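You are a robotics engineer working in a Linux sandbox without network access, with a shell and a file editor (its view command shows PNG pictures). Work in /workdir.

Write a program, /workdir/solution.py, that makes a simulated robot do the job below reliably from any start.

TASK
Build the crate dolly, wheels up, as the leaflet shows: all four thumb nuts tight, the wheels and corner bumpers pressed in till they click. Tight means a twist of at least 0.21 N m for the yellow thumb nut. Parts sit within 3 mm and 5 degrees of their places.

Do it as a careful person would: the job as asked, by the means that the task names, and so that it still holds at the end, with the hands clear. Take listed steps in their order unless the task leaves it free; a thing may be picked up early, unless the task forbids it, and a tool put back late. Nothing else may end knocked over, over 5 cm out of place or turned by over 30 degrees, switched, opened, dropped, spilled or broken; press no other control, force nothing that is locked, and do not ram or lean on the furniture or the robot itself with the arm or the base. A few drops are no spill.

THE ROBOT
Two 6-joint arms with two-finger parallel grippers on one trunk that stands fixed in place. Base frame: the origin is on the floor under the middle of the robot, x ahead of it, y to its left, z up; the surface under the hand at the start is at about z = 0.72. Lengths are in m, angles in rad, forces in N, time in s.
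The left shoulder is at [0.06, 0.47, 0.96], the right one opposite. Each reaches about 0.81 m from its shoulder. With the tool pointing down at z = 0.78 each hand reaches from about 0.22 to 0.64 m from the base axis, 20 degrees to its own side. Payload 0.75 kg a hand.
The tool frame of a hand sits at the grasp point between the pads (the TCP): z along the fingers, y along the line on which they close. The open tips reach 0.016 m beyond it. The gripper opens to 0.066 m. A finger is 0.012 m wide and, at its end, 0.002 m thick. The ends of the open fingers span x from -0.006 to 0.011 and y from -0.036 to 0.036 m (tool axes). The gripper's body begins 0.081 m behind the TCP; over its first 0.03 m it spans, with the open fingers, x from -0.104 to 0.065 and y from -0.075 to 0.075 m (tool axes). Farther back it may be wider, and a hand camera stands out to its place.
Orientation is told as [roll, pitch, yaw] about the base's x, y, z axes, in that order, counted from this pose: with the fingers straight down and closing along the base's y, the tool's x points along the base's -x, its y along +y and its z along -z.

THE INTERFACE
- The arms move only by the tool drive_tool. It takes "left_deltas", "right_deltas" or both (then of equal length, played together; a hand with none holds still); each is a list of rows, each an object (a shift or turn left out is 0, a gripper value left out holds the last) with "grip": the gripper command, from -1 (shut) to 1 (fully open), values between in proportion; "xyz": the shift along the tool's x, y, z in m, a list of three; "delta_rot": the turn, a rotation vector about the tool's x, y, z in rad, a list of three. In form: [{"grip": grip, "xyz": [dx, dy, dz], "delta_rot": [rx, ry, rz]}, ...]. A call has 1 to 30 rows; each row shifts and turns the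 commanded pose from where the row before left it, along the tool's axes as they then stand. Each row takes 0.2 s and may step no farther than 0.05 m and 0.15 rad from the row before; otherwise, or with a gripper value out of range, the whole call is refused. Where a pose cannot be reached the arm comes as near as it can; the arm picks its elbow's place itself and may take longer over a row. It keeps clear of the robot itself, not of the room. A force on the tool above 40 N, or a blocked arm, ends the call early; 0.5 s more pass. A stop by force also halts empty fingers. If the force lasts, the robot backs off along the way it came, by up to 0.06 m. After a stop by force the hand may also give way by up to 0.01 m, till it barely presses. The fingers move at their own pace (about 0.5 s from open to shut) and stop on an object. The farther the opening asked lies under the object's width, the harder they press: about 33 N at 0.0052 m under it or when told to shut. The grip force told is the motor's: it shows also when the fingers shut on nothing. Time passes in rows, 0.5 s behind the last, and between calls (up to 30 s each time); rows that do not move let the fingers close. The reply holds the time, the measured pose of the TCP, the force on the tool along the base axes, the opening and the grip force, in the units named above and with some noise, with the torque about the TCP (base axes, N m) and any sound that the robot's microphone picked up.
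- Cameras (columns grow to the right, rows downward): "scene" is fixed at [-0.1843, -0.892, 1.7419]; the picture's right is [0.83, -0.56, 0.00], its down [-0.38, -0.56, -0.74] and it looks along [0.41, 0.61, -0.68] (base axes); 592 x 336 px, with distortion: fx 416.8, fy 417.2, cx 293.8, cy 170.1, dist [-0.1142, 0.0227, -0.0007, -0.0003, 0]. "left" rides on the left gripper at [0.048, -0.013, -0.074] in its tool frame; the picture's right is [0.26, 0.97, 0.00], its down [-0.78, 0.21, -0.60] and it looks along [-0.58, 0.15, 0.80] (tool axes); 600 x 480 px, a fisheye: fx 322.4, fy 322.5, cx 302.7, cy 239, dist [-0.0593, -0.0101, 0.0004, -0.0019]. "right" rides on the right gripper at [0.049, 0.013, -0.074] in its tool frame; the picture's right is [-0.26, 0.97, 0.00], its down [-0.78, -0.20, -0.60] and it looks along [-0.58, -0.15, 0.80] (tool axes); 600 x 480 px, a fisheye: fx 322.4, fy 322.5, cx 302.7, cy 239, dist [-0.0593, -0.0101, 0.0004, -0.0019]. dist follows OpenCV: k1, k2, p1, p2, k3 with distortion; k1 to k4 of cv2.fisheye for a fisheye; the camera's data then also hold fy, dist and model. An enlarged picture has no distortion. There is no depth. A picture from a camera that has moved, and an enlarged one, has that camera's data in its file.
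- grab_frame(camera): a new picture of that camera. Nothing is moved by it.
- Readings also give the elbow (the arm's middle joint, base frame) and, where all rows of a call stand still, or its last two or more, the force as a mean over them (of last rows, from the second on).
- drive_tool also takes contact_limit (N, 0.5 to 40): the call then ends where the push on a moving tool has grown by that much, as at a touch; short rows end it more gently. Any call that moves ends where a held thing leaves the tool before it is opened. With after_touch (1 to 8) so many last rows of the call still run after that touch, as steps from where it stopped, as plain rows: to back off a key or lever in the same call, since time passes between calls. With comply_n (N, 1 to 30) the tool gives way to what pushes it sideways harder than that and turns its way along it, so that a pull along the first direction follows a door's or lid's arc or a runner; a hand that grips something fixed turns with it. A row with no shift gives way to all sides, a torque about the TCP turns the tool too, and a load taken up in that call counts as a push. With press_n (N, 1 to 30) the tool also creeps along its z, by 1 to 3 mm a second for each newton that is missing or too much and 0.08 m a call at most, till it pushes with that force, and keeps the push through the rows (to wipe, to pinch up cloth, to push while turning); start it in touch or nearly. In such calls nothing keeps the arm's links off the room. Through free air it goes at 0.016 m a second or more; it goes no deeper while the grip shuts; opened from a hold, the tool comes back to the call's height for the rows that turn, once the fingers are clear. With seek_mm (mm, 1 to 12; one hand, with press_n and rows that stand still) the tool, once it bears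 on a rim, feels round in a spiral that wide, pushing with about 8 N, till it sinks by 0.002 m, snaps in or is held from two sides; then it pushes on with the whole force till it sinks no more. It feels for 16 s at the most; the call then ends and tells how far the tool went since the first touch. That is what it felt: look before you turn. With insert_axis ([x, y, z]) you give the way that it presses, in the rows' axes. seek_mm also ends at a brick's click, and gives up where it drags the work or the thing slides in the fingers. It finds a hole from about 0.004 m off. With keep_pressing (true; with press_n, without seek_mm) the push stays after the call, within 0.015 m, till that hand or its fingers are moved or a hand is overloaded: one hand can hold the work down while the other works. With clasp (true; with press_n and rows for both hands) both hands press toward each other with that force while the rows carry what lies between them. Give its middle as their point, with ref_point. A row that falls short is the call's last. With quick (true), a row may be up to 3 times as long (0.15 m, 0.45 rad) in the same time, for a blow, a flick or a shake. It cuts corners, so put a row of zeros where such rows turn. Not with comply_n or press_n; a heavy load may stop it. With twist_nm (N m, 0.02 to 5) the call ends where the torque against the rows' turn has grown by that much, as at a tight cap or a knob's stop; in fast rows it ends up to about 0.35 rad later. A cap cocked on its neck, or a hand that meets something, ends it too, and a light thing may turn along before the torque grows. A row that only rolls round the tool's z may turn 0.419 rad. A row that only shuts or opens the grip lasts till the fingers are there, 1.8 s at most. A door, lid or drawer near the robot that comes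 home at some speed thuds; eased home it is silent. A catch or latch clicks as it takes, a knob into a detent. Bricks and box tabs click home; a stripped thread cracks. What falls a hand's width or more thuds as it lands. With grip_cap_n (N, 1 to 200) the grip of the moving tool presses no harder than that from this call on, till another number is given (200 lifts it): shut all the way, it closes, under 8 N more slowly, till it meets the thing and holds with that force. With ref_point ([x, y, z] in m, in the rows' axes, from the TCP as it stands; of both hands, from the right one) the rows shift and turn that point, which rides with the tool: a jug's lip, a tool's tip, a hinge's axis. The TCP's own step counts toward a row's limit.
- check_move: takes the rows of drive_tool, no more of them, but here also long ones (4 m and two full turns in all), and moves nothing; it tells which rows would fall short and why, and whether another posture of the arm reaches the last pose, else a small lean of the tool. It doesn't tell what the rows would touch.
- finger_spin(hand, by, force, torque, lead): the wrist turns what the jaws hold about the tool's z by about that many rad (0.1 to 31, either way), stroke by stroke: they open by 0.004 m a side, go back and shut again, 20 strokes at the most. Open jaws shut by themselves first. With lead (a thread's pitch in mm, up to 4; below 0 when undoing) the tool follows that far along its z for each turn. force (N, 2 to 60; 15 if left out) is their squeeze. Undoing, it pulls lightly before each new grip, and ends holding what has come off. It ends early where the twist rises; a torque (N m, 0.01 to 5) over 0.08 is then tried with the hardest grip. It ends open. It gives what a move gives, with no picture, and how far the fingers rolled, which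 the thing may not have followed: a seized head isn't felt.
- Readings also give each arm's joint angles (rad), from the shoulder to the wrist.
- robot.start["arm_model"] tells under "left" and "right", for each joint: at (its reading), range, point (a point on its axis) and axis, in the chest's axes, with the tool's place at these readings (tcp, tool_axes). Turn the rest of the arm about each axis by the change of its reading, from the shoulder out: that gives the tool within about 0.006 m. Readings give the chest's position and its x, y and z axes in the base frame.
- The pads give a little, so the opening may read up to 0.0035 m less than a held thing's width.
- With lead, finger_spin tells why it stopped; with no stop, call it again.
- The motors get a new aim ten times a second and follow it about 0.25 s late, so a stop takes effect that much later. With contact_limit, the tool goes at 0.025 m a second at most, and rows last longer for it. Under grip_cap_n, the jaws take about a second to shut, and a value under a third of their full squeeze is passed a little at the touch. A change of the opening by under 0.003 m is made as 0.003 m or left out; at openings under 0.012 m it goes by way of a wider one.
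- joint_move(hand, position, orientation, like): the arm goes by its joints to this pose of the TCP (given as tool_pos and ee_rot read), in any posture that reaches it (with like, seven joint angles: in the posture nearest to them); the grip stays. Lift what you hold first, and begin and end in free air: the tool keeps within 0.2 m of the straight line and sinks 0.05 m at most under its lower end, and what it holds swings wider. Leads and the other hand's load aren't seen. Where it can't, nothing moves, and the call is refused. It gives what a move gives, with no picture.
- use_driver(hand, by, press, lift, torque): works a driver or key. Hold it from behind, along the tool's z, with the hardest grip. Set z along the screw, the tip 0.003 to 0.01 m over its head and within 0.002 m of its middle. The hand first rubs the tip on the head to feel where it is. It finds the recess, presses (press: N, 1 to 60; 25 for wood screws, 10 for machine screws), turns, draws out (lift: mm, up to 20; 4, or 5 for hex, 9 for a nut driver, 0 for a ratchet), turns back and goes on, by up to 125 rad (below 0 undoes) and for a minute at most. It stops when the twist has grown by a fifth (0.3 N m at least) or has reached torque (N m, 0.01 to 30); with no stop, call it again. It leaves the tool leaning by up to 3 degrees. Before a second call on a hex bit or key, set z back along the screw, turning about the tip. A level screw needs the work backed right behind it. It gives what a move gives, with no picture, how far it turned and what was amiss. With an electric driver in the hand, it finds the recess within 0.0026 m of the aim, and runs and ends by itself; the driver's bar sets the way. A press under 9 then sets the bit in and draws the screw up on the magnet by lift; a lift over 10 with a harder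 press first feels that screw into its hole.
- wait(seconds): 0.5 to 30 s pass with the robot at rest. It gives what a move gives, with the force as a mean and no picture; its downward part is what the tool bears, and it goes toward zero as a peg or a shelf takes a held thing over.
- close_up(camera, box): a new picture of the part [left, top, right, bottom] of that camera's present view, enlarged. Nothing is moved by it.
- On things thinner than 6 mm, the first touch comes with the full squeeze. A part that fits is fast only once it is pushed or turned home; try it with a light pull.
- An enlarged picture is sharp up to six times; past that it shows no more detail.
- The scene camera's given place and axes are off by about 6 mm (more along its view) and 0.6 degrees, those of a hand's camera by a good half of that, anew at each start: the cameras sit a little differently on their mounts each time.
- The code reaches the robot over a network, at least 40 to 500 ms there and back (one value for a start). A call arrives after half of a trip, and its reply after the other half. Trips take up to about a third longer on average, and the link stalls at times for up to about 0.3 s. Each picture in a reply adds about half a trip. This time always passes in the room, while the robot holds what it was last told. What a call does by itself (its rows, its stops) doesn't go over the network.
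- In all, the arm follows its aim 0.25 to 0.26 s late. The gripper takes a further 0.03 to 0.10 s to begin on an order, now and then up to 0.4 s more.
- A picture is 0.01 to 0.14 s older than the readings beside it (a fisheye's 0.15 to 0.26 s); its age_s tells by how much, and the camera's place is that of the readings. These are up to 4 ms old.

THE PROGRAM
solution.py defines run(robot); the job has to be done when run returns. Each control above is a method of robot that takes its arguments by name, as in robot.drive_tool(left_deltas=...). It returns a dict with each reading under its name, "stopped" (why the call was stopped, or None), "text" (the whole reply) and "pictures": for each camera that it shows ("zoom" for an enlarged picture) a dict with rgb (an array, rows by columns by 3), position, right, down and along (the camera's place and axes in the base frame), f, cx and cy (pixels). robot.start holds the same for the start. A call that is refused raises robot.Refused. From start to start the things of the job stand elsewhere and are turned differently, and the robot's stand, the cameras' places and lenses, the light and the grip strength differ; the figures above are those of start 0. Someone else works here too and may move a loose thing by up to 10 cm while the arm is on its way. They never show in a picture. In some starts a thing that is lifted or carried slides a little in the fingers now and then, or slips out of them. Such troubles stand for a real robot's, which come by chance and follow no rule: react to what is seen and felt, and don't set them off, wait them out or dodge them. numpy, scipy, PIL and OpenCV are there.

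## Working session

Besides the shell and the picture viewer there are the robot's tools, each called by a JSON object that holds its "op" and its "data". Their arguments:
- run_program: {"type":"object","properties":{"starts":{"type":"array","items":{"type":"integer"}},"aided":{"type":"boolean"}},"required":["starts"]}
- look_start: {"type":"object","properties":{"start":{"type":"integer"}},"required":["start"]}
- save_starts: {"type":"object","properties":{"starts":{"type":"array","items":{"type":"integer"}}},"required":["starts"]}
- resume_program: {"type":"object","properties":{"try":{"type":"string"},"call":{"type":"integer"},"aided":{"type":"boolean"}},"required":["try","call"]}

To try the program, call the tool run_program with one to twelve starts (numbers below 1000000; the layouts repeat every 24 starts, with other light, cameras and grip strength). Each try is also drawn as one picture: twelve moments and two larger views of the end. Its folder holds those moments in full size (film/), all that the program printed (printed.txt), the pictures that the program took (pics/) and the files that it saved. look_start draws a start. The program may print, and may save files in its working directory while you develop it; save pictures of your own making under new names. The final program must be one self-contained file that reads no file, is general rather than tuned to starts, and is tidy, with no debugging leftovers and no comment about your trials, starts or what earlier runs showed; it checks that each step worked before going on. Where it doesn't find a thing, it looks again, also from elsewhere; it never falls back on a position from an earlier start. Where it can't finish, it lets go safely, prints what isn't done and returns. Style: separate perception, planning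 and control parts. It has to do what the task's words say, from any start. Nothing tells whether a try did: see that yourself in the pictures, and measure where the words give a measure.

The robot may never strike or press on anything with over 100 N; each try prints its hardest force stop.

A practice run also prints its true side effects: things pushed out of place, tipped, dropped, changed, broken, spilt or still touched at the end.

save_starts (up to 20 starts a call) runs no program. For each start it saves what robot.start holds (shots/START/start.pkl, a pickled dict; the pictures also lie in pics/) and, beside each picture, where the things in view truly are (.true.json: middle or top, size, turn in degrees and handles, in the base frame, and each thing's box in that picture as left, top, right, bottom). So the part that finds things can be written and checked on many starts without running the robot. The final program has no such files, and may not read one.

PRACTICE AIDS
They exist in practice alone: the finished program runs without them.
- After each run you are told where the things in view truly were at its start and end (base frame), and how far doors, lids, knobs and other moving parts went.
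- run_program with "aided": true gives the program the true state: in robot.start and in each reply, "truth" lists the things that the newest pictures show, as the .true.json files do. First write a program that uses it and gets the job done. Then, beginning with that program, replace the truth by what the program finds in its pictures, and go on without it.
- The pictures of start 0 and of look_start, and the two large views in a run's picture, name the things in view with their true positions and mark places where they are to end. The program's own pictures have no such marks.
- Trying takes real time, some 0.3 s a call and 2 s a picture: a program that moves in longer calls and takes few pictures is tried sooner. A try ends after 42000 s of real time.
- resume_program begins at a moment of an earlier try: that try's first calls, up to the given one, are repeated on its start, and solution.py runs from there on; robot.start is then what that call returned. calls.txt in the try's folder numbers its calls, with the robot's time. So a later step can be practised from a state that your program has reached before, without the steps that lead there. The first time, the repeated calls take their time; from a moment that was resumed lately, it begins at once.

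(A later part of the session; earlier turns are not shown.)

```bash
cd /workdir; cat src/p7_room.py; sed -n 40,90p src/p6_sight.py
```

```text
from p0_base import *
from p1b_kit import *
from p2_kin import *
from p4b_world import *
# ======================================================================
# Planning: the room that the hand needs, and ways to hold the parts
# ======================================================================


def outline_points(corners, spacing):
    """Points along a closed outline."""
    corners = np.asarray(corners, float)
    return np.vstack([np.linspace(a, b, math.ceil(np.linalg.norm(b - a) / spacing), endpoint=False)
                      for a, b in zip(corners, np.roll(corners, -1, axis=0))])


def frame_points(x, y, z, spacing):
    return outline_points([(x[0], y[0], z), (x[1], y[0], z), (x[1], y[1], z), (x[0], y[1], z)], spacing)


def finger_points(width, levels=(15.7, 11, 6, 0, -7, -15, -25, -35, -48, -64)):
    sections = np.array([(-64, -29, 29, 7, 34), (-48, -23, 29, 6, 28), (-35, -18, 21, 4.8, 23.3),
                         (15.7, 0.2, 10, 0, 1.8)])
    rings = []
    for z in levels:
        back, front, inner, outer = (np.interp(z, sections[:, 0], column) for column in sections[:, 1:].T)
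        rings.append(frame_points((back, front), (inner, outer), z, 6 + (16 - z) / 12))
    one = millimetres(np.vstack(rings)) + (0, width / 2, 0)
    return np.vstack([one, one * (1, -1, 1)])


def body_points(side):
    """The hand behind the fingers: rail, camera, motor, the block at its back, and the wrist."""
    camera = (0, 26) if side == "right" else (-26, 0)
    boxes = [((-20, 16), (-75, 75), (-70, -96)), ((46, 65), camera, (-72, -92)),
             ((-35, 30), (-20, 20), (-110, -150)), ((-104, -66), (-22, 22), (-92, -135))]
    rings = [frame_points(x, y, z, 19) for x, y, levels in boxes for z in levels]
    return millimetres(np.vstack(rings + [circle(38, z, 10) for z in (-170, -200, -225)]))


BODY_POINTS = {side: body_points(side) for side in ("left", "right")}


class Relief:
    """The height of all that is on the table, grown sideways a little, some more, and widely."""

    CELL = 2 * MM
    LOW, HIGH = np.array([-0.1, -0.9]), np.array([1.0, 0.9])
    TIGHT, ROOMY, WIDE = range(3)

    def __init__(self, world, without=()):
        self.axes = [np.arange(low, high, self.CELL, dtype=np.float32) for low, high in zip(self.LOW, self.HIGH)]
        heights = self.surroundings(world.mat)
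        heights[self.axes[0] < TRUNK_FRONT] = TRUNK_TOP
        held = [part for part in world.parts if part.held]
        for body in (world.body("mat"), *world.bodies(without=(*without, *held))):
            for solid in body.shape.solids:
                self.draw(heights, solid, body.frame)
        self.maps = [cv2.dilate(heights, cv2.getStructuringElement(cv2.MORPH_ELLIPSE, (size, size)))
                     for size in (3, 7, 11)]
        x, y = self.grid(inverse(world.mat))
        self.maps[self.WIDE] = np.maximum(self.maps[self.WIDE], np.float32(TABLE_TOP + CLUTTER * (np.abs(y) > 0.48)))
        x, y = self.grid(np.eye(4))
        for chain in world.belief.chains.values():
            self.maps[self.WIDE][np.hypot(x - chain.shoulder[0], y - chain.shoulder[1]) < 0.09] = chain.shoulder[2]

    def grid(self, frame):
        x, y = self.axes[0][:, None], self.axes[1][None, :]
        return [a * x + b * y + (c * MAT_TOP + d) for a, b, c, d in frame[:2].astype(np.float32)]

    def surroundings(self, mat):
        """The table, with the leaflet and the crates that stand behind the mat and the carton to its right."""
        x, y = self.grid(inverse(mat))
        behind, beside = x - np.where((y > 0.03) & (y < 0.46), 0.208, 0.27), np.minimum(x + 0.09, -0.72 - y)
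        return (TABLE_TOP + np.clip(5 * np.maximum(behind, beside), 0, 0.4)).astype(np.float32)

    def draw(self, heights, solid, frame):
        corners = carry(frame, solid.corners)[:, :2]
        low = np.maximum(np.floor((corners.min(0) - self.LOW) / self.CELL).astype(int), 0)
        high = np.maximum(np.ceil((corners.max(0) - self.LOW) / self.CELL).astype(int) + 1, 0)
        window = tuple(slice(a, b) for a, b in zip(low, high))
        x, y = self.axes[0][window[0], None], self.axes[1][None, window[1]]
        top, bottom = np.full(heights[window].shape, np.inf), np.full(heights[window].shape, -np.inf)
        for a, b, c, d in solid.planes @ inverse(frame):
            level = (0.5 * self.CELL * math.hypot(a, b) - d - a * x - b * y) / (c if abs(c) > 1e-6 else 1e-6)
            if c > -1e-6:
                top = np.minimum(top, level)
            else:
                bottom = np.maximum(bottom, level)
        heights[window] = np.where(top >= bottom, np.maximum(top, heights[window]), heights[window])

    def gaps(self, frames, points, grown):
        """For each frame, the least height of the points that ride on it over what is below them."""
        placed = frames[..., :3, :3] @ points.T + frames[..., :3, 3:]
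        rows, columns = (np.clip((placed[..., k, :] - self.LOW[k]) / self.CELL + 0.5, 0, len(self.axes[k]) - 1)
                         .astype(np.int32) for k in (0, 1))
        return (placed[..., 2, :] - self.maps[grown][rows, columns]).min(-1)

    def crowding(self, frames, points, least):
        """A cost for small things that come near others; endless where they would touch."""
        tight, roomy = (self.gaps(frames, points, grown) for grown in (self.TIGHT, self.ROOMY))
        return np.where(tight < least, np.inf, 1.5 * ramp(roomy, least, least - 5 * MM))


def tool_pose(yaw, pitch, tips=(0, 0, 0), depth=0.0):
    """The fingertips pass this point by the depth; a pitch leans the hand to the side of its camera."""
    axes = about_z(yaw * DEG) @ about_y(-pitch * DEG) @ DOWN
    return pose(tips - axes @ (TIP_MIDDLE, 0, TIP - depth), axes)


class Grip:
    """A way to hold a part: the tool's pose in the part's frame, and the width between the pads."""

    def __init__(self, tool, width, cost=0.0):
        self.tool, self.width, self.cost = tool, width, cost
        self.opening = min(width + 15 * MM, FULL_WIDTH)
        self.fingers = np.vstack([finger_points(self.opening), finger_points(width, (15.7, 11))])


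def grip_from_above(yaw, pitch, middle, lowest, width, cost=0.0):
    """The pads lie round this middle, and no corner of a fingertip is lower than told."""
    depth = (middle[2] - lowest - 4.9 * abs(math.sin(pitch * DEG))) / math.cos(pitch * DEG)
    return Grip(tool_pose(yaw, pitch, millimetres(middle), depth * MM), width * MM, cost)


def turning_grips(height, width, depth):
    """Grips for a round part that lies on its side or upside down."""
    return [Grip(tool_pose(0, side * pitch, (0, 0, height * MM), reach * MM), width * MM, 1.0)
            for side in (1, -1) for pitch, reach in ((45, 3), (90, 5), (135, depth))]


def make_grips():
    pitches = (0, 8, 16, 24, 31, 38, 45, -12, -24)
    upright = pose(axes=Z_TO_X.T)
    return {
        "brace": [grip_from_above(-90, pitch, (0, y, 4), 1.5, 39.8, cost)
                  for y, cost in ((0, 0.5), (23, 0)) for pitch in pitches[:5]],
        "fork": [grip_from_above(yaw, pitch, (0, -3, 27), 20, 32.6, cost)
                 for yaw, cost in ((-90, 0), (90, 1)) for pitch in pitches],
        "nut": [grip_from_above(0, pitch, (0, 0, 11), lowest, 29.4, cost)
                for lowest, cost in ((3, 0), (7, 1.5)) for pitch in pitches] + turning_grips(11, 29.4, 0),
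        "bumper": [grip_from_above(0, pitch, (0, 0, 12), lowest, 36, cost)
                   for lowest, cost in ((5, 0), (9, 1.5)) for pitch in pitches] + turning_grips(10.5, 36, 4),
        "wheel": [Grip(upright @ tool_pose(90, 0, (0, 0, reach * MM)), 20.2 * MM, cost)
                  for reach, cost in ((11, 0), (15, 1))]
                 + [Grip(tool_pose(0, pitch, depth=6 * MM), 2 * WHEEL_RADIUS, 0.5) for pitch in range(-85, 91, 5)],
    }


def spins(count):
    return np.array([pose(axes=about_z(2 * math.pi * k / count)) for k in range(count)])


def skews(middle):
    """Small turns of the hand about this point of a part, which the closing jaws then force on the part."""
    return [twisted(np.eye(4), np.array([0, 0, 0, 0, roll, yaw]) * DEG, middle)
            for roll in (-13, 0, 13) for yaw in (-18, 0, 18) if roll or yaw]


def edge_skews():
    """Turns of the hand about the lower edge of a brace that leans on something, to come at it level."""
    turns = [twisted(np.eye(4), (0, 0, 0, 0, -side * roll * DEG, 0), millimetres((side * 19.9, 0, 4)))
             for side in (1, -1) for roll in (14, 28)]
    return [shifted(frame, 0.5 * MM * EZ) @ spin for frame in turns for spin in spins(2)]


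def plain_grips(kind):
    """The tool's poses in the usual grips, all round the part."""
    turns = SYMMETRIES[kind][::2 if len(SYMMETRIES[kind]) > 2 else 1]
    return (turns[:, None] @ np.array([grip.tool for grip in GRIPS[kind] if grip.cost < 1])).reshape(-1, 4, 4)


CLUTTER = 45 * MM
GRIPS = make_grips()
SYMMETRIES = {"brace": spins(2), "fork": spins(1), "nut": spins(24), "bumper": spins(24),
              "wheel": np.concatenate([spins(24), spins(24) @ pose(axes=DOWN)])}
PICK_TURNS = dict(SYMMETRIES, fork=np.array([np.eye(4), *skews(millimetres((0, -3, 27)))]),
                  brace=np.array([*spins(2), *edge_skews()]))
PLAIN_GRIPS = {kind: plain_grips(kind) for kind in KINDS}
        pixels = view.project(grid)
        blue = view.sample(view.colour("blue"), pixels)
        seen = view.sees(grid.reshape(-1, 3)).reshape(blue.shape)
        seen &= (blue > 0.5) | (view.sample(view.tone, pixels).mean(2) > 4.2)
        votes += seen * (2 * blue - 1)
        voters += seen
    return best_of(rectangles(votes / np.maximum(voters, 1), grid, DECK_HALF, 0.035, range(-45, 46, 3)))[1]


def resting(kind, tilts, turns, period=2 * math.pi, axis=EY):
    """Poses of a part that lies on the plane z = 0 with its middle over the origin."""
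    points = SHAPES[kind].edges[:, :3]
    middle = (points.min(0) + points.max(0)) / 2
    poses = []
    for tilt in tilts:
        for yaw in np.arange(turns) * period / turns:
            axes = about_z(yaw) @ turn(axis * tilt * DEG)
            poses.append(pose(np.r_[-(axes @ middle)[:2], -(points @ axes[2]).min()], axes))
    return poses


class Looks:
    """How to find one kind of part: its colour, the size and height of that patch, and the ways it may lie."""

    def __init__(self, colour, size, height, least, shown, reach=0.0, level=(), leaning=(), fallen=()):
        self.colour, self.size, self.height, self.least, self.shown = colour, size, height, least, shown
        self.level, self.leaning, self.fallen = level, leaning, fallen
        self.shifts = table_grid(3.6 * MM, (-reach, -reach), (reach + MM,) * 2).reshape(-1, 3) * (1, 1, 0)


LOOKS = {
    "brace": Looks("light", 0.02, 0.010, 0.9, 0.45),
    "fork": Looks("brass", 0.018, 0.012, 0.25, 0.38, 0.036, resting("fork", [0], 36),
                  fallen=resting("fork", [25, -25, 65, -65, 90, -90], 24)
                  + resting("fork", [-32, -15, 15, 147], 24, axis=EX)),
    "nut": Looks("yellow", 0.013, 0.014, 0.3, 0.45, 0.011, resting("nut", [0], 1), resting("nut", [36], 12),
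                 resting("nut", [90], 10)),
    "wheel": Looks("red", 0.015, 0.027, 0.1, 0.45, 0.018,
                   resting("wheel", [0], 1) + resting("wheel", [90], 12, math.pi), resting("wheel", [30], 10)),
    "bumper": Looks("dark", 0.016, 0.013, 0.7, 0.6, 0.011, resting("bumper", [0], 1), resting("bumper", [15], 8),
                    resting("bumper", [90], 10)),
}
FACES = {"nut": ((NUT_HEIGHT, 6 * MM), np.arange(6.2, 11.5, 0.4) * MM),
         "bumper": ((BUMPER_HEIGHT, 0.0), np.arange(4, 10, 0.4) * MM)}
HINTED = {"brace": 0.2, "bumper": 0.42}
BRACE_ROLLS = [twisted(np.eye(4), (0, 0, 0, 0, roll, 0), BRACE_THICKNESS * EZ) for roll in (-0.4, 0, 0.4)]
SWINGS = {"brace": 0.08 * np.arange(1, 5), "fork": 0.2 * np.arange(1, 5)}


def is_overturned(view, kind, frame):
    """Whether a level nut or bumper shows its other face than this pose has it; only the underside bears a ring."""
```

```bash
cd /workdir; cat src/p5_hand.py | grep -v "#D$"; sed -n 10,175p src/p4b_world.py | grep -v "#D$"
```

```text
from p0_base import *
from p2_kin import *
from p1b_kit import *
from p4_belief import *
# ======================================================================
# Control: the arms
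# ======================================================================

SIDES = ("left", "right")
FULL_SQUEEZE = 200


class Trouble(Exception):
    """A step did not go as it should."""


class Stopped(Trouble):
    """The robot ended a move by itself."""


def read_pose(reply, side):
    axes = Rotation.from_euler("xyz", reply[side + "_ee_rot"]).as_matrix() @ DOWN
    return pose(reply[side + "_tool_pos"], axes)


class Hand:
    """One arm. Poses are true ones; the commands lead them by the joints' sag and friction."""

    SAG = np.array([[0, -2.5, 0, 0, 1.5, 0], [0, -28, -9, 0, 0, 0]]) * 1e-3
    BAND = np.array([[2, 1.5, 5.5, 2, 2, 1.5], [0, 16.5, 0, 0, 0, 0]]) * 1e-3
    MOST_TRIM = np.array([[35, 35, 35, 35, 35, 35], [3, 9, 4, 3, 3, 3]]) * 1e-3
    REVERSAL = 1.2e-3
    STRETCHING = unit(np.array([0.0, 1, -2, 0, 1, 0]))
    STIFFNESS = np.array([43, 265, 227, 10.4, 37, 10.4]) * 1.5

    def __init__(self, rig, side):
        self.rig, self.side = rig, side
        self.chain = rig.belief.chains[side]
        self.command = read_pose(rig.robot.start, side)
        self.way = np.zeros(6)
        self.trim, self.drift = np.zeros((2, 6)), np.zeros(3)
        self.mount = self.given_mount = None
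        self.load, self.held_width, self.parked = None, 0.0, False
        self.read(rig.robot.start)
        self.goal = self.q

    def read(self, reply):
        self.note(read_pose(reply, self.side))
        self.joints = reply[self.side + "_joint angles"]
        self.width = reply[self.side + "_width"]
        self.squeeze = reply[self.side + "_finger_force"]
        self.force = np.array(reply[self.side + "_contact_force"])
        self.torque = np.array(reply[self.side + "_torque"])

    def note(self, reading):
        self.q = self.chain.solve(reading)
        self.rig.belief.follow(self.side, self.q)

    @property
    def tool(self):
        return self.rig.belief.true_tool(self.side, self.q)

    @property
    def other(self):
        return next(hand for hand in self.rig.hands.values() if hand is not self)

    def reading_for(self, tool):
        return self.rig.belief.reading_for(self.side, tool)

    def lead(self, q):
        loads = self.chain.loads(q)
        sag, band = self.SAG[0] + self.SAG[1] * loads, self.BAND[0] + self.BAND[1] * np.abs(loads)
        return sag + self.trim[0] + np.maximum(band + self.trim[1], 0) * self.way

    def aim(self, q):
        """The command that brings the joints from their last goal to these readings."""
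        self.way = np.clip(self.way + (q - self.goal) / self.REVERSAL, -1, 1)
        self.goal = q
        return shifted(self.chain.forward(q + self.lead(q)), self.drift)

    def aims(self, tools, force=(0, 0, 0), point=(0, 0, 0)):
        """The commands for these poses, with the joints wound up to press with this force at a point of the tool."""
        commands = []
        for tool in tools:
            q = self.reading_for(tool)
            torques = self.chain.jacobian(q).T @ np.r_[force, np.cross(tool[:3, :3] @ point, force)]
            commands.append(self.aim(q + torques / self.STIFFNESS))
        return commands

    def relaxed(self):
        """The command under which the joints rest where they are, in the middle of their friction."""
        self.goal, self.way = self.q, np.zeros(6)
        return self.aim(self.q)

    def learn_lag(self):
        """After a move through free air: lead further where the tool or a joint fell short, and start from here.

        A lack of stretch counts less for the joints, as a small one takes large turns.
        """
        short = self.goal - self.q
        self.drift += 0.1 * np.clip(self.chain.jacobian(self.q)[:3] @ short, -6 * MM, 6 * MM)
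        short = np.clip(short - 0.5 * self.STRETCHING * (self.STRETCHING @ short), -0.02, 0.02)
        self.trim = np.clip(self.trim + [0.3 * short, 0.15 * short * self.way], -self.MOST_TRIM, self.MOST_TRIM)
        self.goal = self.q

    def restart(self):
        """Tell the robot to stay as it is: after a stop or a shortfall it has changed its command."""
        self.drift *= 0
        command = self.relaxed()
        angles = Rotation.from_matrix(command[:3, :3] @ DOWN).as_euler("xyz")
        try:
            self.rig.read(self.rig.robot.joint_move(hand=self.side, position=command[:3, 3].tolist(),
                                                    orientation=angles.tolist(), like=list(self.joints)))
        except self.rig.robot.Refused:
            command = self.chain.forward(self.q)
        self.command, self.goal = command, self.q

    def follow(self, tools, still=1, free=True, force=(0, 0, 0), point=(0, 0, 0), quick=False):
        self.rig.drive({self: self.aims(tools, force, point)}, still, quick=quick)
        if free:
            self.learn_lag()

    def seek(self, way):
        """Let the robot feel for the hole that the load has missed."""
        try:
            self.rig.send({self: [{}] * 3}, press_n=8, seek_mm=3, insert_axis=(way @ self.tool[:3, :3]).tolist())
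        except Stopped:
            self.check_load()
        else:
            self.restart()

    def holds_load(self):
        return self.squeeze > 6 and self.width > self.held_width - 4 * MM

    def check_load(self):
        if not self.holds_load():
            raise Trouble(f"the {self.load.kind} has left the hand")

    def move(self, tool, step=0.02, turn_step=0.1, **options):
        start = self.rig.belief.true_tool(self.side, self.goal)
        self.follow(line(start, tool, step, turn_step), **options)

    def miss(self, tool, point=(0, 0, 0)):
        """The twist from where the tool is to this pose, taken at a point that rides with the tool."""
        return twist_between(self.tool @ pose(point), tool @ pose(point))

    def settle(self, tool, within=0.7 * MM, turn_within=0.012, tries=5, point=(0, 0, 0), weights=(1, 1, 1)):
        """Correct the pose in free air till it is near enough; after a jump past it there are a few more tries."""
        far_off, miss = 0, self.miss(tool, point)
        for left in range(tries, -4, -1):
            before, miss = miss, self.miss(tool, point)
            excess = np.linalg.norm(miss[:3] * weights) - within
            if excess < 0 and np.linalg.norm(miss[3:]) < turn_within:
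                return
            far_off = (far_off + 1) * (np.linalg.norm(miss[:3]) > 5 * MM + within and miss[:3] @ before[:3] > 0)
            if far_off == 5 or far_off >= 3 and self.force @ unit(miss[:3]) < -7:
                self.trim *= 0
                self.restart()
                raise Trouble("something is in the way of the hand")
            jumped = excess > 1.2 * MM and distance(before[:3], miss[:3]) > 2 * MM
            if left <= -3 * jumped:
                return
            self.follow([tool])

    def grip(self, width, squeeze=FULL_SQUEEZE):
        if width == 0 or abs(width - self.width) > 2 * MM:
            self.rig.drive({self: []}, 0, width, squeeze)

    def release(self, width):
        """Stop pushing and twisting, then open the jaws."""
        self.rig.drive({self: [self.relaxed()]}, 1, width)


class Rig:
    """The robot with both arms."""

    ROWS = 30

    def __init__(self, robot):
        self.robot = robot
        chest = np.array(robot.start["chest position"])
        self.belief = Belief({side: Chain(chest + robot.start["arm_model"][side]["point"][1]) for side in SIDES})
        self.hands = {side: Hand(self, side) for side in SIDES}
        self.clicked = False

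    def read(self, reply):
        for hand in self.hands.values():
            hand.read(reply)
        heard = str(reply.get("heard"))
        self.clicked = (self.clicked or "snap" in heard or "click" in heard) and "pop" not in heard

    def heard_click(self):
        """Whether a part has clicked home since this was last asked, and has not popped out again."""
        clicked, self.clicked = self.clicked, False
        return clicked

    def send(self, rows, **options):
        try:
            reply = self.robot.drive_tool(**{hand.side + "_deltas": steps for hand, steps in rows.items()}, **options)
        except self.robot.Refused as refusal:
            for hand in rows:
                hand.restart()
            raise Trouble(f"the move was refused: {refusal}")
        self.read(reply)
        if reply["stopped"] or "out of reach" in reply["text"]:
            fell_short = max(np.abs(hand.goal - hand.q).max() for hand in rows) > 0.08
            for hand in rows:
                hand.restart()
            if reply["stopped"] or fell_short:
                raise Stopped((reply["stopped"] or "the arm cannot go there").split(";")[0])

    def drive(self, commands, still=1, width=None, squeeze=FULL_SQUEEZE, quick=False):
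        """Take the hands through lists of commanded poses of equal length, rest, and then set the jaws."""
        rows = {hand: [] for hand in commands}
        for targets in zip(*commands.values()):
            count = max(len(line(hand.command, target, 0.045, 0.44 if quick else 0.14))
                        for hand, target in zip(commands, targets))
            for hand, target in zip(commands, targets):
                start = hand.command
                for k in range(count):
                    after = blend(start, target, (k + 1) / count)
                    step = inverse(hand.command) @ after
                    rows[hand].append({"xyz": step[:3, 3].tolist(), "delta_rot": turn_vector(step).tolist()})
                    hand.command = after
        last = [{}] * still + ([] if width is None else [{"grip": float(min(2 * width / FULL_WIDTH - 1, 1))}])
        rows = {hand: steps + last for hand, steps in rows.items()}
        options = {"grip_cap_n": squeeze} if width == 0 else {}
        for first in range(0, len(next(iter(rows.values()))), self.ROWS):
            self.send({hand: steps[first:first + self.ROWS] for hand, steps in rows.items()}, quick=quick, **options)


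class Part:
    """A part at a pose on the mat or the deck, or in a hand."""

    def __init__(self, kind, carrier, local, score=0.0):
        self.kind, self.carrier, self.local, self.score = kind, carrier, local, score
        self.seat, self.width, self.jaws, self.regrips = None, 0.0, FULL_WIDTH, 0
        self.twists, self.tumbled, self.absences = [], False, 0

    @property
    def held(self):
        return self.carrier not in ("mat", "deck")

    @property
    def shape(self):
        return held_shape(self.kind, self.jaws) if self.held else SHAPES[self.kind]


class Seat:
    """A place on the deck for a part."""

    carrier = "deck"

    def __init__(self, kind, name, local):
        self.kind, self.name, self.local = kind, name, local
        self.part, self.done, self.leeway, self.silent_presses = None, False, 0.0, 0
        self.is_handle = kind == "bumper" and local[0, 3] < 0

    def __str__(self):
        return f"{self.name} {self.kind}"

    def misfit(self, local):
        """How far a part at this pose on the deck is from the seat: sideways, upwards, and in angle."""
        shift, axes = local[:3, 3] - self.local[:3, 3], self.local[:3, :3].T @ local[:3, :3]
        lean, yaw = angle_between(axes[:, 2], EZ), math.atan2(axes[1, 0], axes[0, 0])
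        lean = min(lean, math.pi - lean) if self.kind == "wheel" else lean
        yaw = {"brace": wrapped(yaw, math.pi), "fork": yaw}.get(self.kind, 0)
        return math.hypot(*shift[:2]), shift[2], math.hypot(lean, yaw)

    def holds(self, local, slack=1.0):
        """Whether a part at this pose is on the seat, if not yet fastened."""
        aside, rise, angle = self.misfit(local)
        return max(aside, -rise) < 3 * MM * slack and rise < UNFASTENED[self.kind] + 2.5 * MM and angle < 0.12 * slack


def make_seats():
    rows = {1: "far", -1: "near"}
    seats = [Seat("brace", rows[sx], pose((sx * ROW, 0, 0))) for sx in rows]
    for sx, sy in CORNERS:
        name = rows[sx] + (" left" if sy > 0 else " right")
        fork = Seat("fork", name, pose((sx * ROW, sy * PIN, BRACE_THICKNESS), about_z((1 - sy) * math.pi / 2)))
        seats += [fork,
                  Seat("nut", name, pose((sx * ROW, sy * STUD, BRACE_THICKNESS + PLATE_THICKNESS))),
                  Seat("wheel", name, fork.local @ pose((0, 0, AXLE_HEIGHT), Z_TO_X)),
                  Seat("bumper", name, pose((sx * PEG_X, sy * PEG_Y, 0)))]
    return seats


class World:
    def __init__(self, belief):
        self.belief = belief
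        self.parts = []
        self.seats = make_seats()
        self.last_seen, self.dropped, self.absent = {}, set(), []
        self.deck_found = True

    @property
    def mat(self):
        return self.belief.frames["mat"]

    @property
    def deck(self):
        return self.belief.frames["deck"]

    def carrier_frame(self, carrier):
        if carrier in self.belief.frames:
            return self.belief.frames[carrier]
        return self.belief.true_tool(carrier, self.belief.angles[carrier])

    def frame(self, part):
        return self.carrier_frame(part.carrier) @ part.local

    def put(self, part, frame, carrier=None):
        part.carrier = carrier or ("deck" if self.over_deck(frame[:3, 3]) else "mat")
        part.local = inverse(self.carrier_frame(part.carrier)) @ frame

    def forget(self, part):
        self.unseat(part)
        self.parts.remove(part)
        self.last_seen[part.kind] = self.frame(part)[:3, 3]

    def lose(self, part):
        """Forget a part that may have fallen."""
        self.forget(part)
        self.dropped.add(part.kind)

    def miss(self, part):
        """Forget a part that the hand did not find in its place."""
        self.forget(part)
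        part.absences += 1
        self.absent.append(part)

    def is_at(self, part, kind, frame):
        middles = carry(frame, MIDDLES[kind]), carry(self.frame(part), MIDDLES[kind])
        return part.kind == kind and distance(*middles) < 15 * MM

    def seat(self, part, seat, rise=0.0):
        part.carrier, part.local = "deck", shifted(seat.local, rise * EZ)
        part.seat, seat.part, seat.done = seat, part, seat.kind in ("brace", "fork")
        if not self.wants(part.kind):
            self.parts = [other for other in self.parts if other.seat or other.kind != part.kind]

    def wants(self, kind):
        return any(seat.kind == kind and not seat.part for seat in self.seats)

    def unseat(self, part):
        if part.seat:
            part.seat.part, part.seat.done, part.seat = None, False, None

    def missing(self, kind):
        return COUNTS[kind] - sum(part.kind == kind for part in self.parts)

    def loose(self, kind=None):
        return [part for part in self.parts if not (part.seat or part.held) and kind in (None, part.kind)]

    def stages(self):
        """The open seats in the leaflet's order; last come the near pegs, by which the deck is moved."""
        stages = [[seat for seat in self.seats if (seat.kind, seat.is_handle, seat.done) == (kind, last, False)]
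                  for kind in KINDS for last in (False, True)]
        return [seats for seats in stages if seats]

    def over_deck(self, points):
        local = carry(inverse(self.deck), points)
        return (np.abs(local[..., :2]) < DECK_HALF).all(-1)

    def over_mat(self, points, margin=0.0):
        return (np.abs(carry(inverse(self.mat), points)[..., :2]) < MAT_HALF + margin).all(-1)

    def ground(self, points):
        """The height of the table, the mat or the deck under these points."""
        flat = np.asarray(points)[..., :2]
        deck, mat = (top[2, 3] - (flat - top[:2, 3]) @ top[:2, 2] / top[2, 2] for top in (self.deck, self.mat))
        level = np.concatenate([flat, mat[..., None]], -1)
        return np.where(self.over_deck(level), deck, mat - MAT_THICKNESS * ~self.over_mat(level))

    def body(self, thing, margin=-0.3 * MM, weight=1.0):
        if thing in ("mat", "deck"):
            return Body(SHAPES[thing], self.belief.frames[thing], margin, weight)
        return Body(thing.shape, self.frame(thing), margin, weight)

    def bodies(self, margin=0.0, without=()):
        return [self.body(thing, margin) for thing in ("deck", *self.parts) if thing not in without]
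```

```bash
cd /workdir/runs; grep -l "STEP Nudge" */x.txt 2>/dev/null | head -20; for f in $(grep -l "STEP Nudge" */x.txt 2>/dev/null | head -8); do echo == $f; grep -n -B4 -A8 "STEP Nudge" $f | cut -c1-150 | grep -v "^\S*\s*\[" | head -30; done
```

```text
024_start90/x.txt
026_start108/x.txt
033_start125/x.txt
042_start171/x.txt
== 024_start90/x.txt
364-281   anchor mat 0.79 98 [-0.2 -0.   0.1 -0.6  0.3  0.7] 
365-281   refit fork 0.57 281 [ 0.1  0.3  1.4 -2.7 -5.3  0.6]
366-281   verify fork far right [0.3 1.5 6. ]
367-281 CHECKPOINT t=512 cpu=57
368:281 STEP Nudge(cost=np.float64(7.0), hand=<p10_job.Hand object at 0x7f3102f0b250>, part=<p10_job.Part object at 0x7f3102acbf70>, start=array([[-0.
375-283 STOP ['stopped in row 23 (right hand): the force on the tool passed its limit at 40 N (the readings are from after the stop); the commanded po
376-284 TROUBLE stopped in row 23 (right hand): the force on the tool passed its limit at 40 N (the readings are from after the stop); the commanded p
377-284 CHECKPOINT t=521 cpu=58
378:284 STEP Nudge(cost=np.float64(7.0), hand=<p10_job.Hand object at 0x7f3102f0b250>, part=<p10_job.Part object at 0x7f3102acbf70>, start=array([[-0.
385-285 STOP ['stopped in row 6 (right hand): the force on the tool passed its limit at 40 N (the readings are from after the stop); the commanded pos
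386-286 TROUBLE stopped in row 6 (right hand): the force on the tool passed its limit at 40 N (the readings are from after the stop); the commanded po
387-286 CHECKPOINT t=524 cpu=58
388:286 STEP Nudge(cost=np.float64(7.0), hand=<p10_job.Hand object at 0x7f3102f0b250>, part=<p10_job.Part object at 0x7f3102acbf70>, start=array([[-0.
395-287 STOP ['stopped in row 6 (right hand): the force on the tool passed its limit at 40 N (the readings are from after the stop); the commanded pos
396-288 TROUBLE stopped in row 6 (right hand): the force on the tool passed its limit at 40 N (the readings are from after the stop); the commanded po
397-288 CHECKPOINT t=527 cpu=58
398:288 STEP Nudge(cost=np.float64(7.0), hand=<p10_job.Hand object at 0x7f3102f0b250>, part=<p10_job.Part object at 0x7f3102acbf70>, start=array([[-0.
405-289 STOP ['stopped in row 7 (right hand): the force on the tool passed its limit at 40 N (the readings are from after the stop); the commanded pos
406-290 TROUBLE stopped in row 7 (right hand): the force on the tool passed its limit at 40 N (the readings are from after the stop); the commanded po
407-290 CHECKPOINT t=530 cpu=58
408:290 STEP Nudge(cost=np.float64(7.0), hand=<p10_job.Hand object at 0x7f3102f0b250>, part=<p10_job.Part object at 0x7f3102acbf70>, start=array([[-0.
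415-291 STOP ['stopped in row 7 (right hand): the force on the tool passed its limit at 40 N (the readings are from after the stop); the commanded pos
416-292 TROUBLE stopped in row 7 (right hand): the force on the tool passed its limit at 40 N (the readings are from after the stop); the commanded po
417-292 CHECKPOINT t=533 cpu=58
418:292 STEP Nudge(cost=np.float64(7.0), hand=<p10_job.Hand object at 0x7f3102f0b250>, part=<p10_job.Part object at 0x7f3102acbf70>, start=array([[-0.
425-293 STOP ['stopped in row 7 (right hand): the arm was blocked (hand on something outside); the commanded pose is now the measured one']
426-294 TROUBLE stopped in row 7 (right hand): the arm was blocked (hand on something outside); the commanded pose is now the measured one 
== 026_start108/x.txt
604-383   anchor mat 0.77 254 [-0.2 -0.4  1.  -0.4  2.3  0.1] 
605-383   refit wheel 0.77 89 [ 0.1 -1.6 -0.5 -4.1 11.2 -0.5]
606-383 ADMIT fork 0.39 [471.5 221.5 737.3] tilt 33 []
607-383 CHECKPOINT t=776 cpu=149
608:383 STEP Nudge(cost=np.float64(6.201004593743096), hand=<p10_job.Hand object at 0x7f5a4df97a10>, part=<p10_job.Part object at 0x7f5a49e4fc20>, sta
615-384 go left 8 [489.2 207.4 828.1] lean 0 q [-5.7  6.7 13.4  0.3 11.4 -5.1] miss [ 0.1  1.3 -0.7  3.1  3.  -4.7]
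616-385   anchor deck 0.52 469 [ 0.6 -0.1 -0.5 -1.4  1.6 -0.9] 
--
645-403   anchor mat 0.94 59 [-0.1  0.1 -0.1  0.7 -0.  -1.1] 
646-403   refit fork 0.42 386 [  0.2   0.1  -0.1 -27.2   6.9   6.2]
647-403 TROUBLE the fork lies otherwise than it seemed 
648-403 CHECKPOINT t=820 cpu=162
649:403 STEP Nudge(cost=np.float64(6.954615489148583), hand=<p10_job.Hand object at 0x7f5a4df97a10>, part=<p10_job.Part object at 0x7f5a49e4fac0>, sta
656-405 go left 7 [498.7 216.9 825.9] lean 0 q [-5.4  6.9 13.2  0.3 11.5 -4.7] miss [ 1.   2.2 -1.4  3.2 -4.7  6.9]
657-406   anchor deck 0.60 391 [0.  0.  0.  2.5 1.6 0.7] 
== 033_start125/x.txt
418-305   anchor mat 0.70 79 [-0.1  0.2  0.2  0.7  0.6  0.6] 
419-305   refit fork 0.51 282 [-0.  -0.   0.4  0.7 -2.7  2.1]
420-305   verify fork near left [0.  0.4 3.5]
421-305 CHECKPOINT t=593 cpu=65
422:305 STEP Nudge(cost=np.float64(7.0), hand=<p10_job.Hand object at 0x7f68d954afd0>, part=<p10_job.Part object at 0x7f68d71736a0>, start=array([[-0.
429-307 go left 15 [305.  500.  955.7] lean 0 q [ 1.3 -2.9 22.4 -0.  12.   1.2] miss [-0.7 -0.5  0.8 -7.  -3.9  1.7]
430-308 go right 18 [ 523.1 -136.2  810.7] lean 0 q [ 6.2  9.5  8.8  0.4 12.9 -0.9] miss [  3.9   0.1   1.8   5.7 -10.5  -1.8]
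--
441-316   refit nut 0.68 41 [-2.1 -2.7 -0.3  3.3  1.6  0.7]
442-316   refit wheel 0.69 102 [-0.4 -0.9  0.2  6.7 -0.3  5.7]
443-316 ADMIT fork 0.53 [ 540.  -158.9  757.6] tilt 158 []
444-316 CHECKPOINT t=616 cpu=67
445:316 STEP Nudge(cost=np.float64(7.0), hand=<p10_job.Hand object at 0x7f68d954afd0>, part=<p10_job.Part object at 0x7f68d71733e0>, start=array([[ 0.
452-317 go right 6 [ 524.5 -140.   811.7] lean 0 q [ 6.1  9.4  9.   0.4 12.8  6.1] miss [ 1.7  2.   1.5  1.6 -2.2  3.4]
453-318   anchor deck 0.47 562 [-1.  -0.5  1.4  3.8  2.  -0.6] 
== 042_start171/x.txt
100-42   anchor deck 0.44 769 [ 1.2 -0.8 -0.4  1.7  0.5  4.2] 
101-42   anchor mat 0.53 274 [ 0.5  0.4 -0.2  2.6  2.3 -6.7] doubt 1
102-42 ADMIT brace 0.73 [ 387.1 -136.7  732.9] tilt 20 []
103-42 CHECKPOINT t=228 cpu=26
104:42 STEP Nudge(cost=np.float64(7.991872155466773), hand=<p10_job.Hand object at 0x7f2537a341a0>, part=<p10_job.Part object at 0x7f2537a59c80>, star
111-43 go right 16 [ 305.  -500.   955.7] lean 0 q [-1.  -3.1 22.6 -0.6 11.8 -1.2] miss [-1.1  0.4 -0.2 -3.8  3.1  6.3]
112-44 go left 19 [387.4  25.2 795.8] lean 10 q [-9.2  7.9 12.5 -0.8  9.7  5.5] miss [ 1.2  0.8 -1.2 -0.3  0.7  5. ]
```

```bash
cd /workdir; grep -v "#D$" src/p6_sight.py | sed -n '/def locate(/,/def candidates/p' | head -150; cat tmp/t_drop.py
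```

```text
    def locate(self, view, part, within):
        """Refit a loose part that the hand is to take; False if it is not there.

        A brace has to show plainly, as the deck's ribs fit much of its outline too.
        """
        frame, least = self.world.frame(part), self.PLAIN if part.kind == "brace" else self.FAINT
        if part.kind == "brace":
            frame, support = self.refit_brace(view, part, within)
        elif self.on_level_ground(part.kind, frame):
            frame, support = self.refit_level(view, part, within)
        else:
            frame, support = self.refit(view, part, spreads(within, 0.5 * within + 0.5, 0.03 * within, 0.015 * within))
        if part.tumbled:
            frame = self.right_way_up(view, part.kind, frame, support, self.world.bodies(without=(part,)))
        if support > least:
            self.world.put(part, frame)
        return support > least

    def locate_load(self, view, within):
        """Refit the part in the hand, which can only have slid or swung between the pads; False if it does not show.

        A nut's size tells its distance too poorly to correct that by a little.
        """
        part, tool = view.hand.load, view.hand.tool
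        part.jaws = view.hand.width

        def fitted(within, swing=0.0, fixed_depth=False):
            frame = twisted(self.world.frame(part), np.r_[0, 0, 0, swing * tool[:3, 1]], carry(tool, PADS))
            middle, spread = carry(frame, MIDDLES[part.kind]), np.zeros((6, 6))
            ray = unit(middle - view.eye)
            spread[:3, :3] = tool[:3, :3] * np.array([within, 0.6, within]) * MM
            spread[3:, 3:] = tool[:3, :3] * np.array([0.015, 0.025 * within, 0.012])
            spread[:3, 3:] = np.cross(spread[3:, 3:].T, middle - tool[:3, 3]).T
            spread[:3] -= 0.87 * fixed_depth * np.outer(ray, ray @ spread[:3])
            frame, support = self.refit(view, part, spread, frame)
            return support - 0.08 * (swing != 0), frame

        support, frame = fitted(within, fixed_depth=part.kind == "nut" and within < 3)
        if support < self.PLAIN:
            swings = SWINGS.get(part.kind, 0.25 * np.arange(1, 6))
            support, frame = best_of([(support + 0.02, frame), fitted(3 * within),
                                      *(fitted(3, swing) for swing in (*swings, *-swings))])
        if support > self.FAINT:
            self.world.put(part, frame, view.hand.side)
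        return support > self.FAINT

    def share_seen(self, view, kind, frame, others):
        """How much of a part at this pose nothing hides."""
        return view.sees(carry(frame, SHAPES[kind].outline(carry(inverse(frame), view.eye))[0][::5]), others).mean()

    def from_above(self, view, kind, others=()):
        """A grid over the table, the cells that are seen, and how far each stands out in this kind's colour."""
        looks, cell = LOOKS[kind], 4 * MM
        middle = np.clip(view.eye[:2], TABLE_LOW, TABLE_HIGH)
        grid = table_grid(cell, np.maximum(TABLE_LOW - 0.04, middle - 0.36), np.minimum(TABLE_HIGH, middle + 0.36))
        grid[..., 2] = self.world.ground(grid) + looks.height
        seen = view.sees(grid.reshape(-1, 3), others).reshape(grid.shape[:2]).astype(np.float32)
        colour = view.sample(view.colour(looks.colour), view.project(grid))
        inner, outer = (cv2.GaussianBlur(colour * seen, (0, 0), size) / (cv2.GaussianBlur(seen, (0, 0), size) + 1e-3)
                        for size in (0.5 * looks.size / cell, 1.8 * looks.size / cell))
        return grid, seen, (inner - outer) * seen

    def patches(self, view, kind):
        """Places on the table that stand out in the colour of this kind of part."""
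        grid, _, contrast = self.from_above(view, kind)
        peaks = (contrast > LOOKS[kind].least) & (contrast >= cv2.dilate(contrast, np.ones((9, 9), np.uint8)))
        peaks &= self.in_scatter(grid)
        return grid[peaks][np.argsort(-contrast[peaks])]

    def in_scatter(self, points):
        """Whether a part may have got to these points; further out stand the table's other things."""
        x, y, _ = np.moveaxis(carry(inverse(self.world.mat), points), -1, 0)
        return (x < SCATTER[0]) & (np.abs(y) < SCATTER[1]) & (points[..., 0] > TABLE_LOW[0])

    def bars(self, view):
        """The poses of bars of a brace's size that are light, or that hide the blue of the deck."""
        grid, seen, contrast = self.from_above(view, "brace", self.world.bodies(5 * MM, without=("deck",)))
        hides_deck = (0.6 - view.sample(view.colour("blue"), view.project(grid))) * seen * self.world.over_deck(grid)
        for votes, count in ((np.clip(contrast, -0.5, 0.5), 3), (hides_deck, 1)):
            for _ in range(count):
                bars = sorted(rectangles(votes, grid, BRACE_HALF, 0.012, range(0, 180, 3)), key=lambda bar: -bar[0])
                yield from (shifted(frame, -4 * MM * EZ) for _, frame in bars[:2])
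                votes = votes * (np.abs(carry(inverse(bars[0][1]), grid)[..., 0]) > BRACE_HALF[0])

    def find_brace(self, view):
        """The score and the pose of the bar, or the row of holes, that is most like a brace."""
        def fitted(frame):
            spread = np.kron(np.eye(2), frame[:3, :3]) * (6 * MM, 20 * MM, 6 * MM, 0.05, 0.2, 0.03)
            return self.rated(view, "brace", frame, self.world.bodies(), spread)

        fits = [fitted(frame) for frame in self.bars(view)]
        slides = [(frame, slide_to_holes(view, frame)) for _, frame in fits]
        fits += [fitted(frame @ pose(slide * EY)) for frame, slide in slides if abs(slide) > 5 * MM]
        rows = hole_rows(view, self.world.bodies(1 * MM, without=("deck",)))
        fits += [fitted(frame @ roll) for frame in rows for roll in BRACE_ROLLS]
        return best_of((score * self.likelihood(view, frame), frame) for score, frame in fits)

    def likelihood(self, view, frame):
        """For a loose brace at this pose: its holes should show, and it should not reach into anything."""
        if any(part.seat and self.world.is_at(part, "brace", frame) for part in self.world.parts):
            return 0.0
        points = carry(frame, PART_POINTS["brace"])
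        depth = -min(self.world.body(name).distance(points).min() for name in ("mat", "deck"))
        return (0.3, 0.7, 1, 1, 1)[(dark_holes(view, frame) > 0.08).sum()] * (1 - 0.3 * ramp(depth, 1.5 * MM, 5 * MM))

    def rated(self, view, kind, frame, others, spread, search=True):
        """The score and the pose of the best fit near this pose."""
        fit = fit_bodies(view, [Body(SHAPES[kind], frame)], carry(frame, MIDDLES[kind]), spread, others, search)
        return fit.support * min(1, 1.3 * self.share_seen(view, kind, fit.motion @ frame, others)), fit.motion @ frame

    def best_pose(self, view, kind, ground, rests, others):
        """The best fit of a part that lies near this point in one of these ways."""
        shifts, guesses = LOOKS[kind].shifts, []
        for rest in rests:
            frame = shifted(rest, ground)
            outline = Outline(view, [Body(SHAPES[kind], frame)], spacing=5.0)
            if len(outline) > 10:
                outline.thin_out(70, np.random.default_rng(0))
                moves = view.project(outline.points[:, None] + shifts) - outline.pixels[:, None]
                scores = outline.scores(moves.astype(np.float32), 4)
                guesses.append((scores.max(), shifted(frame, shifts[scores.argmax()])))
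        frames = [frame for _, frame in sorted(guesses, key=lambda guess: -guess[0])[:3]]
        tight, wide = spreads(3.2, 1.5, 0.03, 0.1), spreads(3.2, 4, 0.12, 0.1)
        return best_of(self.rated(view, kind, frame, others, tight if self.on_level_ground(kind, frame) else wide,
                                  search=False) for frame in frames)

    def identify(self, view, kind, point, without, thorough):
        """The score and the pose of a part of this kind near the point: on the ground, or on top of something."""
        looks, world = LOOKS[kind], self.world
        others = [body for body in world.bodies(without=without) if distance(body.frame[:2, 3], point[:2]) < 0.3]
        at_edge = world.over_mat(point, 0.03) and not world.over_mat(point, -0.03)
        ways = [(looks.level, 0.0), (looks.leaning, 0.03), (looks.fallen, 0.07)][:3 if thorough else 1 + at_edge]
        best = (0.0, None)
        for lift in (0, 10, 26)[:3 if thorough and world.over_deck(point) else 1]:
            ground = point + (view.eye - point) * lift * MM / (view.eye - point)[2] - looks.height * EZ
            for rests, handicap in ways:
                if best[0] < looks.shown + 0.25 and (handicap == 0 or best[0] > 0.1):
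                    score, frame = self.best_pose(view, kind, ground, rests, others)
                    best = best_of([best, (score - handicap - 0.002 * lift, frame)])
        score, frame = best
        return score, self.right_way_up(view, kind, frame, score, others) if kind in world.dropped else frame

    def recheck(self, view, part):
        """Refit a loose part that should be in plain view, and forget it if it is not there."""
        frame = self.world.frame(part)
        if distance(frame[:3, 3], view.eye) > 0.8 * self.RANGE or not (view.shows_deck or view.shows_mat):
            return
        share = self.share_seen(view, part.kind, frame, self.world.bodies(without=(part,)))
        if share > 0.75:
            frame, support = self.refit(view, part, spreads(4, 1.5, 0.02, 0.04))
"""planner on random fallen poses (geometry only, no robot)"""
import sys; sys.path.insert(0,'/workdir/src')
from t_plan import *
import copy
from scipy.optimize import minimize
np.set_printoptions(precision=0,suppress=True,linewidth=200)
COM=dict(MIDDLES); COM['fork']=millimetres((0,-15,10)); COM['nut']=millimetres((0,0,9.8))
def dense(kind):
    P=PART_POINTS[kind]
    if kind=='brace': P=np.vstack([P,millimetres([(x,y,z) for x in(-10,0,10) for y in range(-150,151,5) for z in(0,8)])])
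    if kind=='fork': P=np.vstack([P,millimetres([(x,y,0) for x in(-10,-5,0,5,10) for y in range(-75,20,5)])])
    return P
def settle(w,p,F,rng,steps=500):
    R=Relief(w,[p]); P=dense(p.kind)-COM[p.kind]; F=F@pose(COM[p.kind])
    def h(Fs): Fs[...,2,3]-=R.gaps(Fs,P,Relief.TIGHT); return Fs[...,2,3]
    h(F)
    for k in range(60):
        s=1 if k<35 else .2
        Fs=np.array([twisted(F,np.r_[rng.normal(0,1.2*MM*s,3),rng.normal(0,.04*s,3)],F[:3,3]) for _ in range(40)])
        z=h(Fs)
        if z.min()<F[2,3]-1e-5: F=Fs[z.argmin()]
    return F@pose(-COM[p.kind])
def apply(rig,w,P,st,rng):
    if isinstance(st,Shift): rig.belief.frames['deck']=w.mat@resting_deck(st.station); return "<<%d,%d>>"%tuple(np.round(np.array(st.station)*1000))
    if isinstance(st,Fasten): st.seat.done=True; return 'f'
    if isinstance(st,Nudge):
        p=st.part; F=w.frame(p); d=(F@st.end)[:3,3]-(F@st.start)[:3,3]; P.nudges+=1
        F=twisted(F,np.r_[d-unit(d)*10*MM,np.cross(EZ,unit(d))*(1.0 if p.kind=="fork" and F[2,2]<.5 else .1*(p.kind!="brace"))],carry(F,COM[p.kind]))
        w.put(p,settle(w,p,F,rng)); return 'NUDGE%s>t%.0f'%(p.kind[:2],angle_between(w.frame(p)[:3,2],EZ)/DEG)
    h,p=st.hand,st.part
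    if st.seat: w.seat(p,st.seat); return '%s%s%s'%(h.side[0].upper(),p.kind[:2],'!%.0f'%st.cost if st.cost>6 else '')
    w.put(p,w.carrier_frame(st.spot.carrier)@st.spot.local,st.spot.carrier); p.regrips+=1
    return '%s%s@%s%s'%(h.side[0].upper(),p.kind[:2],st.spot.carrier[0],'!%.0f'%st.cost if st.cost>6 else '')
def finish(rig,w,P,rng,until):
    out=[]
    for n in range(80):
        if not w.stages() or until(): return True,out
        st=P.next_step(w.stages())
        if st: out.append(apply(rig,w,P,st,rng)); P.impasses*=not getattr(st,'seat',None)
        elif P.impasses<7: P.relent(); out.append('|')
        else: return False,out
    return False,out
def sim(lay,seed):
    rng=np.random.default_rng(seed*100+lay); rig,w=setup(lay); P=Planner(rig.hands,w)
    if any(w.missing(k)>0 for k in KINDS): return
    while w.stages():
        st=P.next_step(w.stages())
        if st is None: print(lay,'plain stuck'); return
        if isinstance(st,Carry) and rng.random()<.5:
            r2,w2,P2,p=copy.deepcopy((rig,w,P,st.part)); a=w2.frame(p); b=w.deck@st.seat.local if st.seat else w.carrier_frame(st.spot.carrier)@st.spot.local
            s=rng.choice([0,rng.random(),rng.random(),1]); F=blend(a,b,s) if p.kind!='brace' else shifted(a,s*(b-a)[:3,3])
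            F=twisted(F,np.r_[rng.normal(0,.015,3),rng.normal(0,.1 if p.kind=='brace' else .7,3)],F[:3,3])
            w2.put(p,settle(w2,p,F,rng)); t=time.time(); F=w2.frame(p); loc=p.local.copy(); car=p.carrier
            saved=pickle.dumps((r2.belief,w2,p))
            ok,out=finish(r2,w2,P2,rng,lambda:p.seat is not None)
            print('OK ' if ok else 'BAD',lay,p.kind,car,loc[:3,3]*1000,'tilt %.0f'%(angle_between(F[:3,2],EZ)/DEG),'%.0fs'%(time.time()-t),' '.join(o for o in out if o!='f'),flush=True)
            if not ok: open('bad_%d_%d_%s_%d.pkl'%(lay,seed,p.kind,abs(loc[1,3]*1000)),'wb').write(saved)
        apply(rig,w,P,st,rng)
if __name__=='__main__':
    for a in sys.argv[2:]: sim(int(a),int(sys.argv[1]))
```

```bash
cd /workdir/runs; for r in 033_start125 026_start108; do echo == $r; grep -n -E "ADMIT fork|STEP Nudge|TROUBLE|STEP carry . *fork|STEP carry .* fork" $r/x.txt | cut -c1-110 | sed -n 4,40p; done; grep -h "ADMIT fork" */x.txt | awk '{for(i=1;i<=NF;i++) if($i=="tilt") print int($(i+1)/15)*15}' | sort -n | uniq -c
```

```text
== 033_start125
46:22 ADMIT fork 0.41 [610.  275.9 726.5] tilt 1 []
47:22 ADMIT fork 0.44 [483.7 276.5 725.7] tilt 0 []
71:32 ADMIT fork 0.48 [612.4 276.5 725.2] tilt 0 []
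72:32 ADMIT fork 0.50 [611.6 276.6 725.8] tilt 0 []
289:190 STEP carry left fork [-55.  258.2   0.1] grip 0 cost 1.0 to far left
323:221 STEP carry right fork [ -55.1 -258.6    0.8] grip 1 cost 1.6 to far right
335:235 TROUBLE stopped in row 10 (right hand): the held thing left the tool; the commanded pose is now the me
343:238 ADMIT fork 0.47 [ 539.  -158.1  757.1] tilt 155 []
346:238 STEP carry right fork [  72.  -258.3    0.4] grip 2 cost 1.8 to far right
387:278 STEP carry left fork [ 71.4 257.6   0.9] grip 1 cost 2.4 to near left
422:305 STEP Nudge(cost=np.float64(7.0), hand=<p10_job.Hand object at 0x7f68d954afd0>, part=<p10_job.Part obje
435:313 TROUBLE the arm cannot go there 
443:316 ADMIT fork 0.53 [ 540.  -158.9  757.6] tilt 158 []
445:316 STEP Nudge(cost=np.float64(7.0), hand=<p10_job.Hand object at 0x7f68d954afd0>, part=<p10_job.Part obje
463:329 ADMIT fork 0.57 [ 496.5 -192.8  727.1] tilt 0 []
465:329 STEP carry right fork [ -41.7 -211.3    1.5] grip 0 cost 1.8 to near right
1060:967 TROUBLE stopped in row 2 (right hand): the force on the tool passed its limit at 40 N (the readings a
1409:1302 TROUBLE the bumper has slid too far in the hand 
1580:1445 TROUBLE the bumper has slid too far in the hand 
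== 026_start108
46:22 ADMIT fork 0.49 [441.9 280.4 726.8] tilt 0 []
47:22 ADMIT fork 0.50 [442.  280.4 726.6] tilt 0 []
71:32 ADMIT fork 0.50 [438.8 280.3 726.2] tilt 0 []
72:32 ADMIT fork 0.46 [566.4 280.7 725.8] tilt 0 []
81:34 ADMIT fork 0.52 [565.9 280.8 726.3] tilt 1 []
235:162 STEP carry right fork [ -55.1 -257.3    1. ] grip 0 cost 0.9 to far right
269:185 STEP carry left fork [-55.1 258.6   0.6] grip 0 cost 1.1 to far left
304:214 STEP carry right fork [  71.4 -258.9    1.1] grip 0 cost 2.1 to near right
339:243 STEP carry left fork [ 71.5 257.8   0.7] grip 0 cost 2.2 to near left
349:255 TROUBLE stopped in row 11 (left hand): the held thing left the tool; the commanded pose is now the mea
367:262 ADMIT fork 0.39 [472.1 223.5 736.1] tilt 32 []
606:383 ADMIT fork 0.39 [471.5 221.5 737.3] tilt 33 []
608:383 STEP Nudge(cost=np.float64(6.201004593743096), hand=<p10_job.Hand object at 0x7f5a4df97a10>, part=<p10
630:396 ADMIT fork 0.38 [471.8 224.1 734.5] tilt 32 []
639:398 STEP carry left fork [-22.3 202.1   7.9] grip 0 cost 8.5 to near left
647:403 TROUBLE the fork lies otherwise than it seemed 
649:403 STEP Nudge(cost=np.float64(6.954615489148583), hand=<p10_job.Hand object at 0x7f5a4df97a10>, part=<p10
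666:415 ADMIT fork 0.56 [466.9 239.8 726.3] tilt 0 []
668:415 STEP carry left fork [-27.8 218.2   0.4] grip 1 cost 2.1 to near left
   1053 0
      2 15
      3 30
      2 75
      2 150
```

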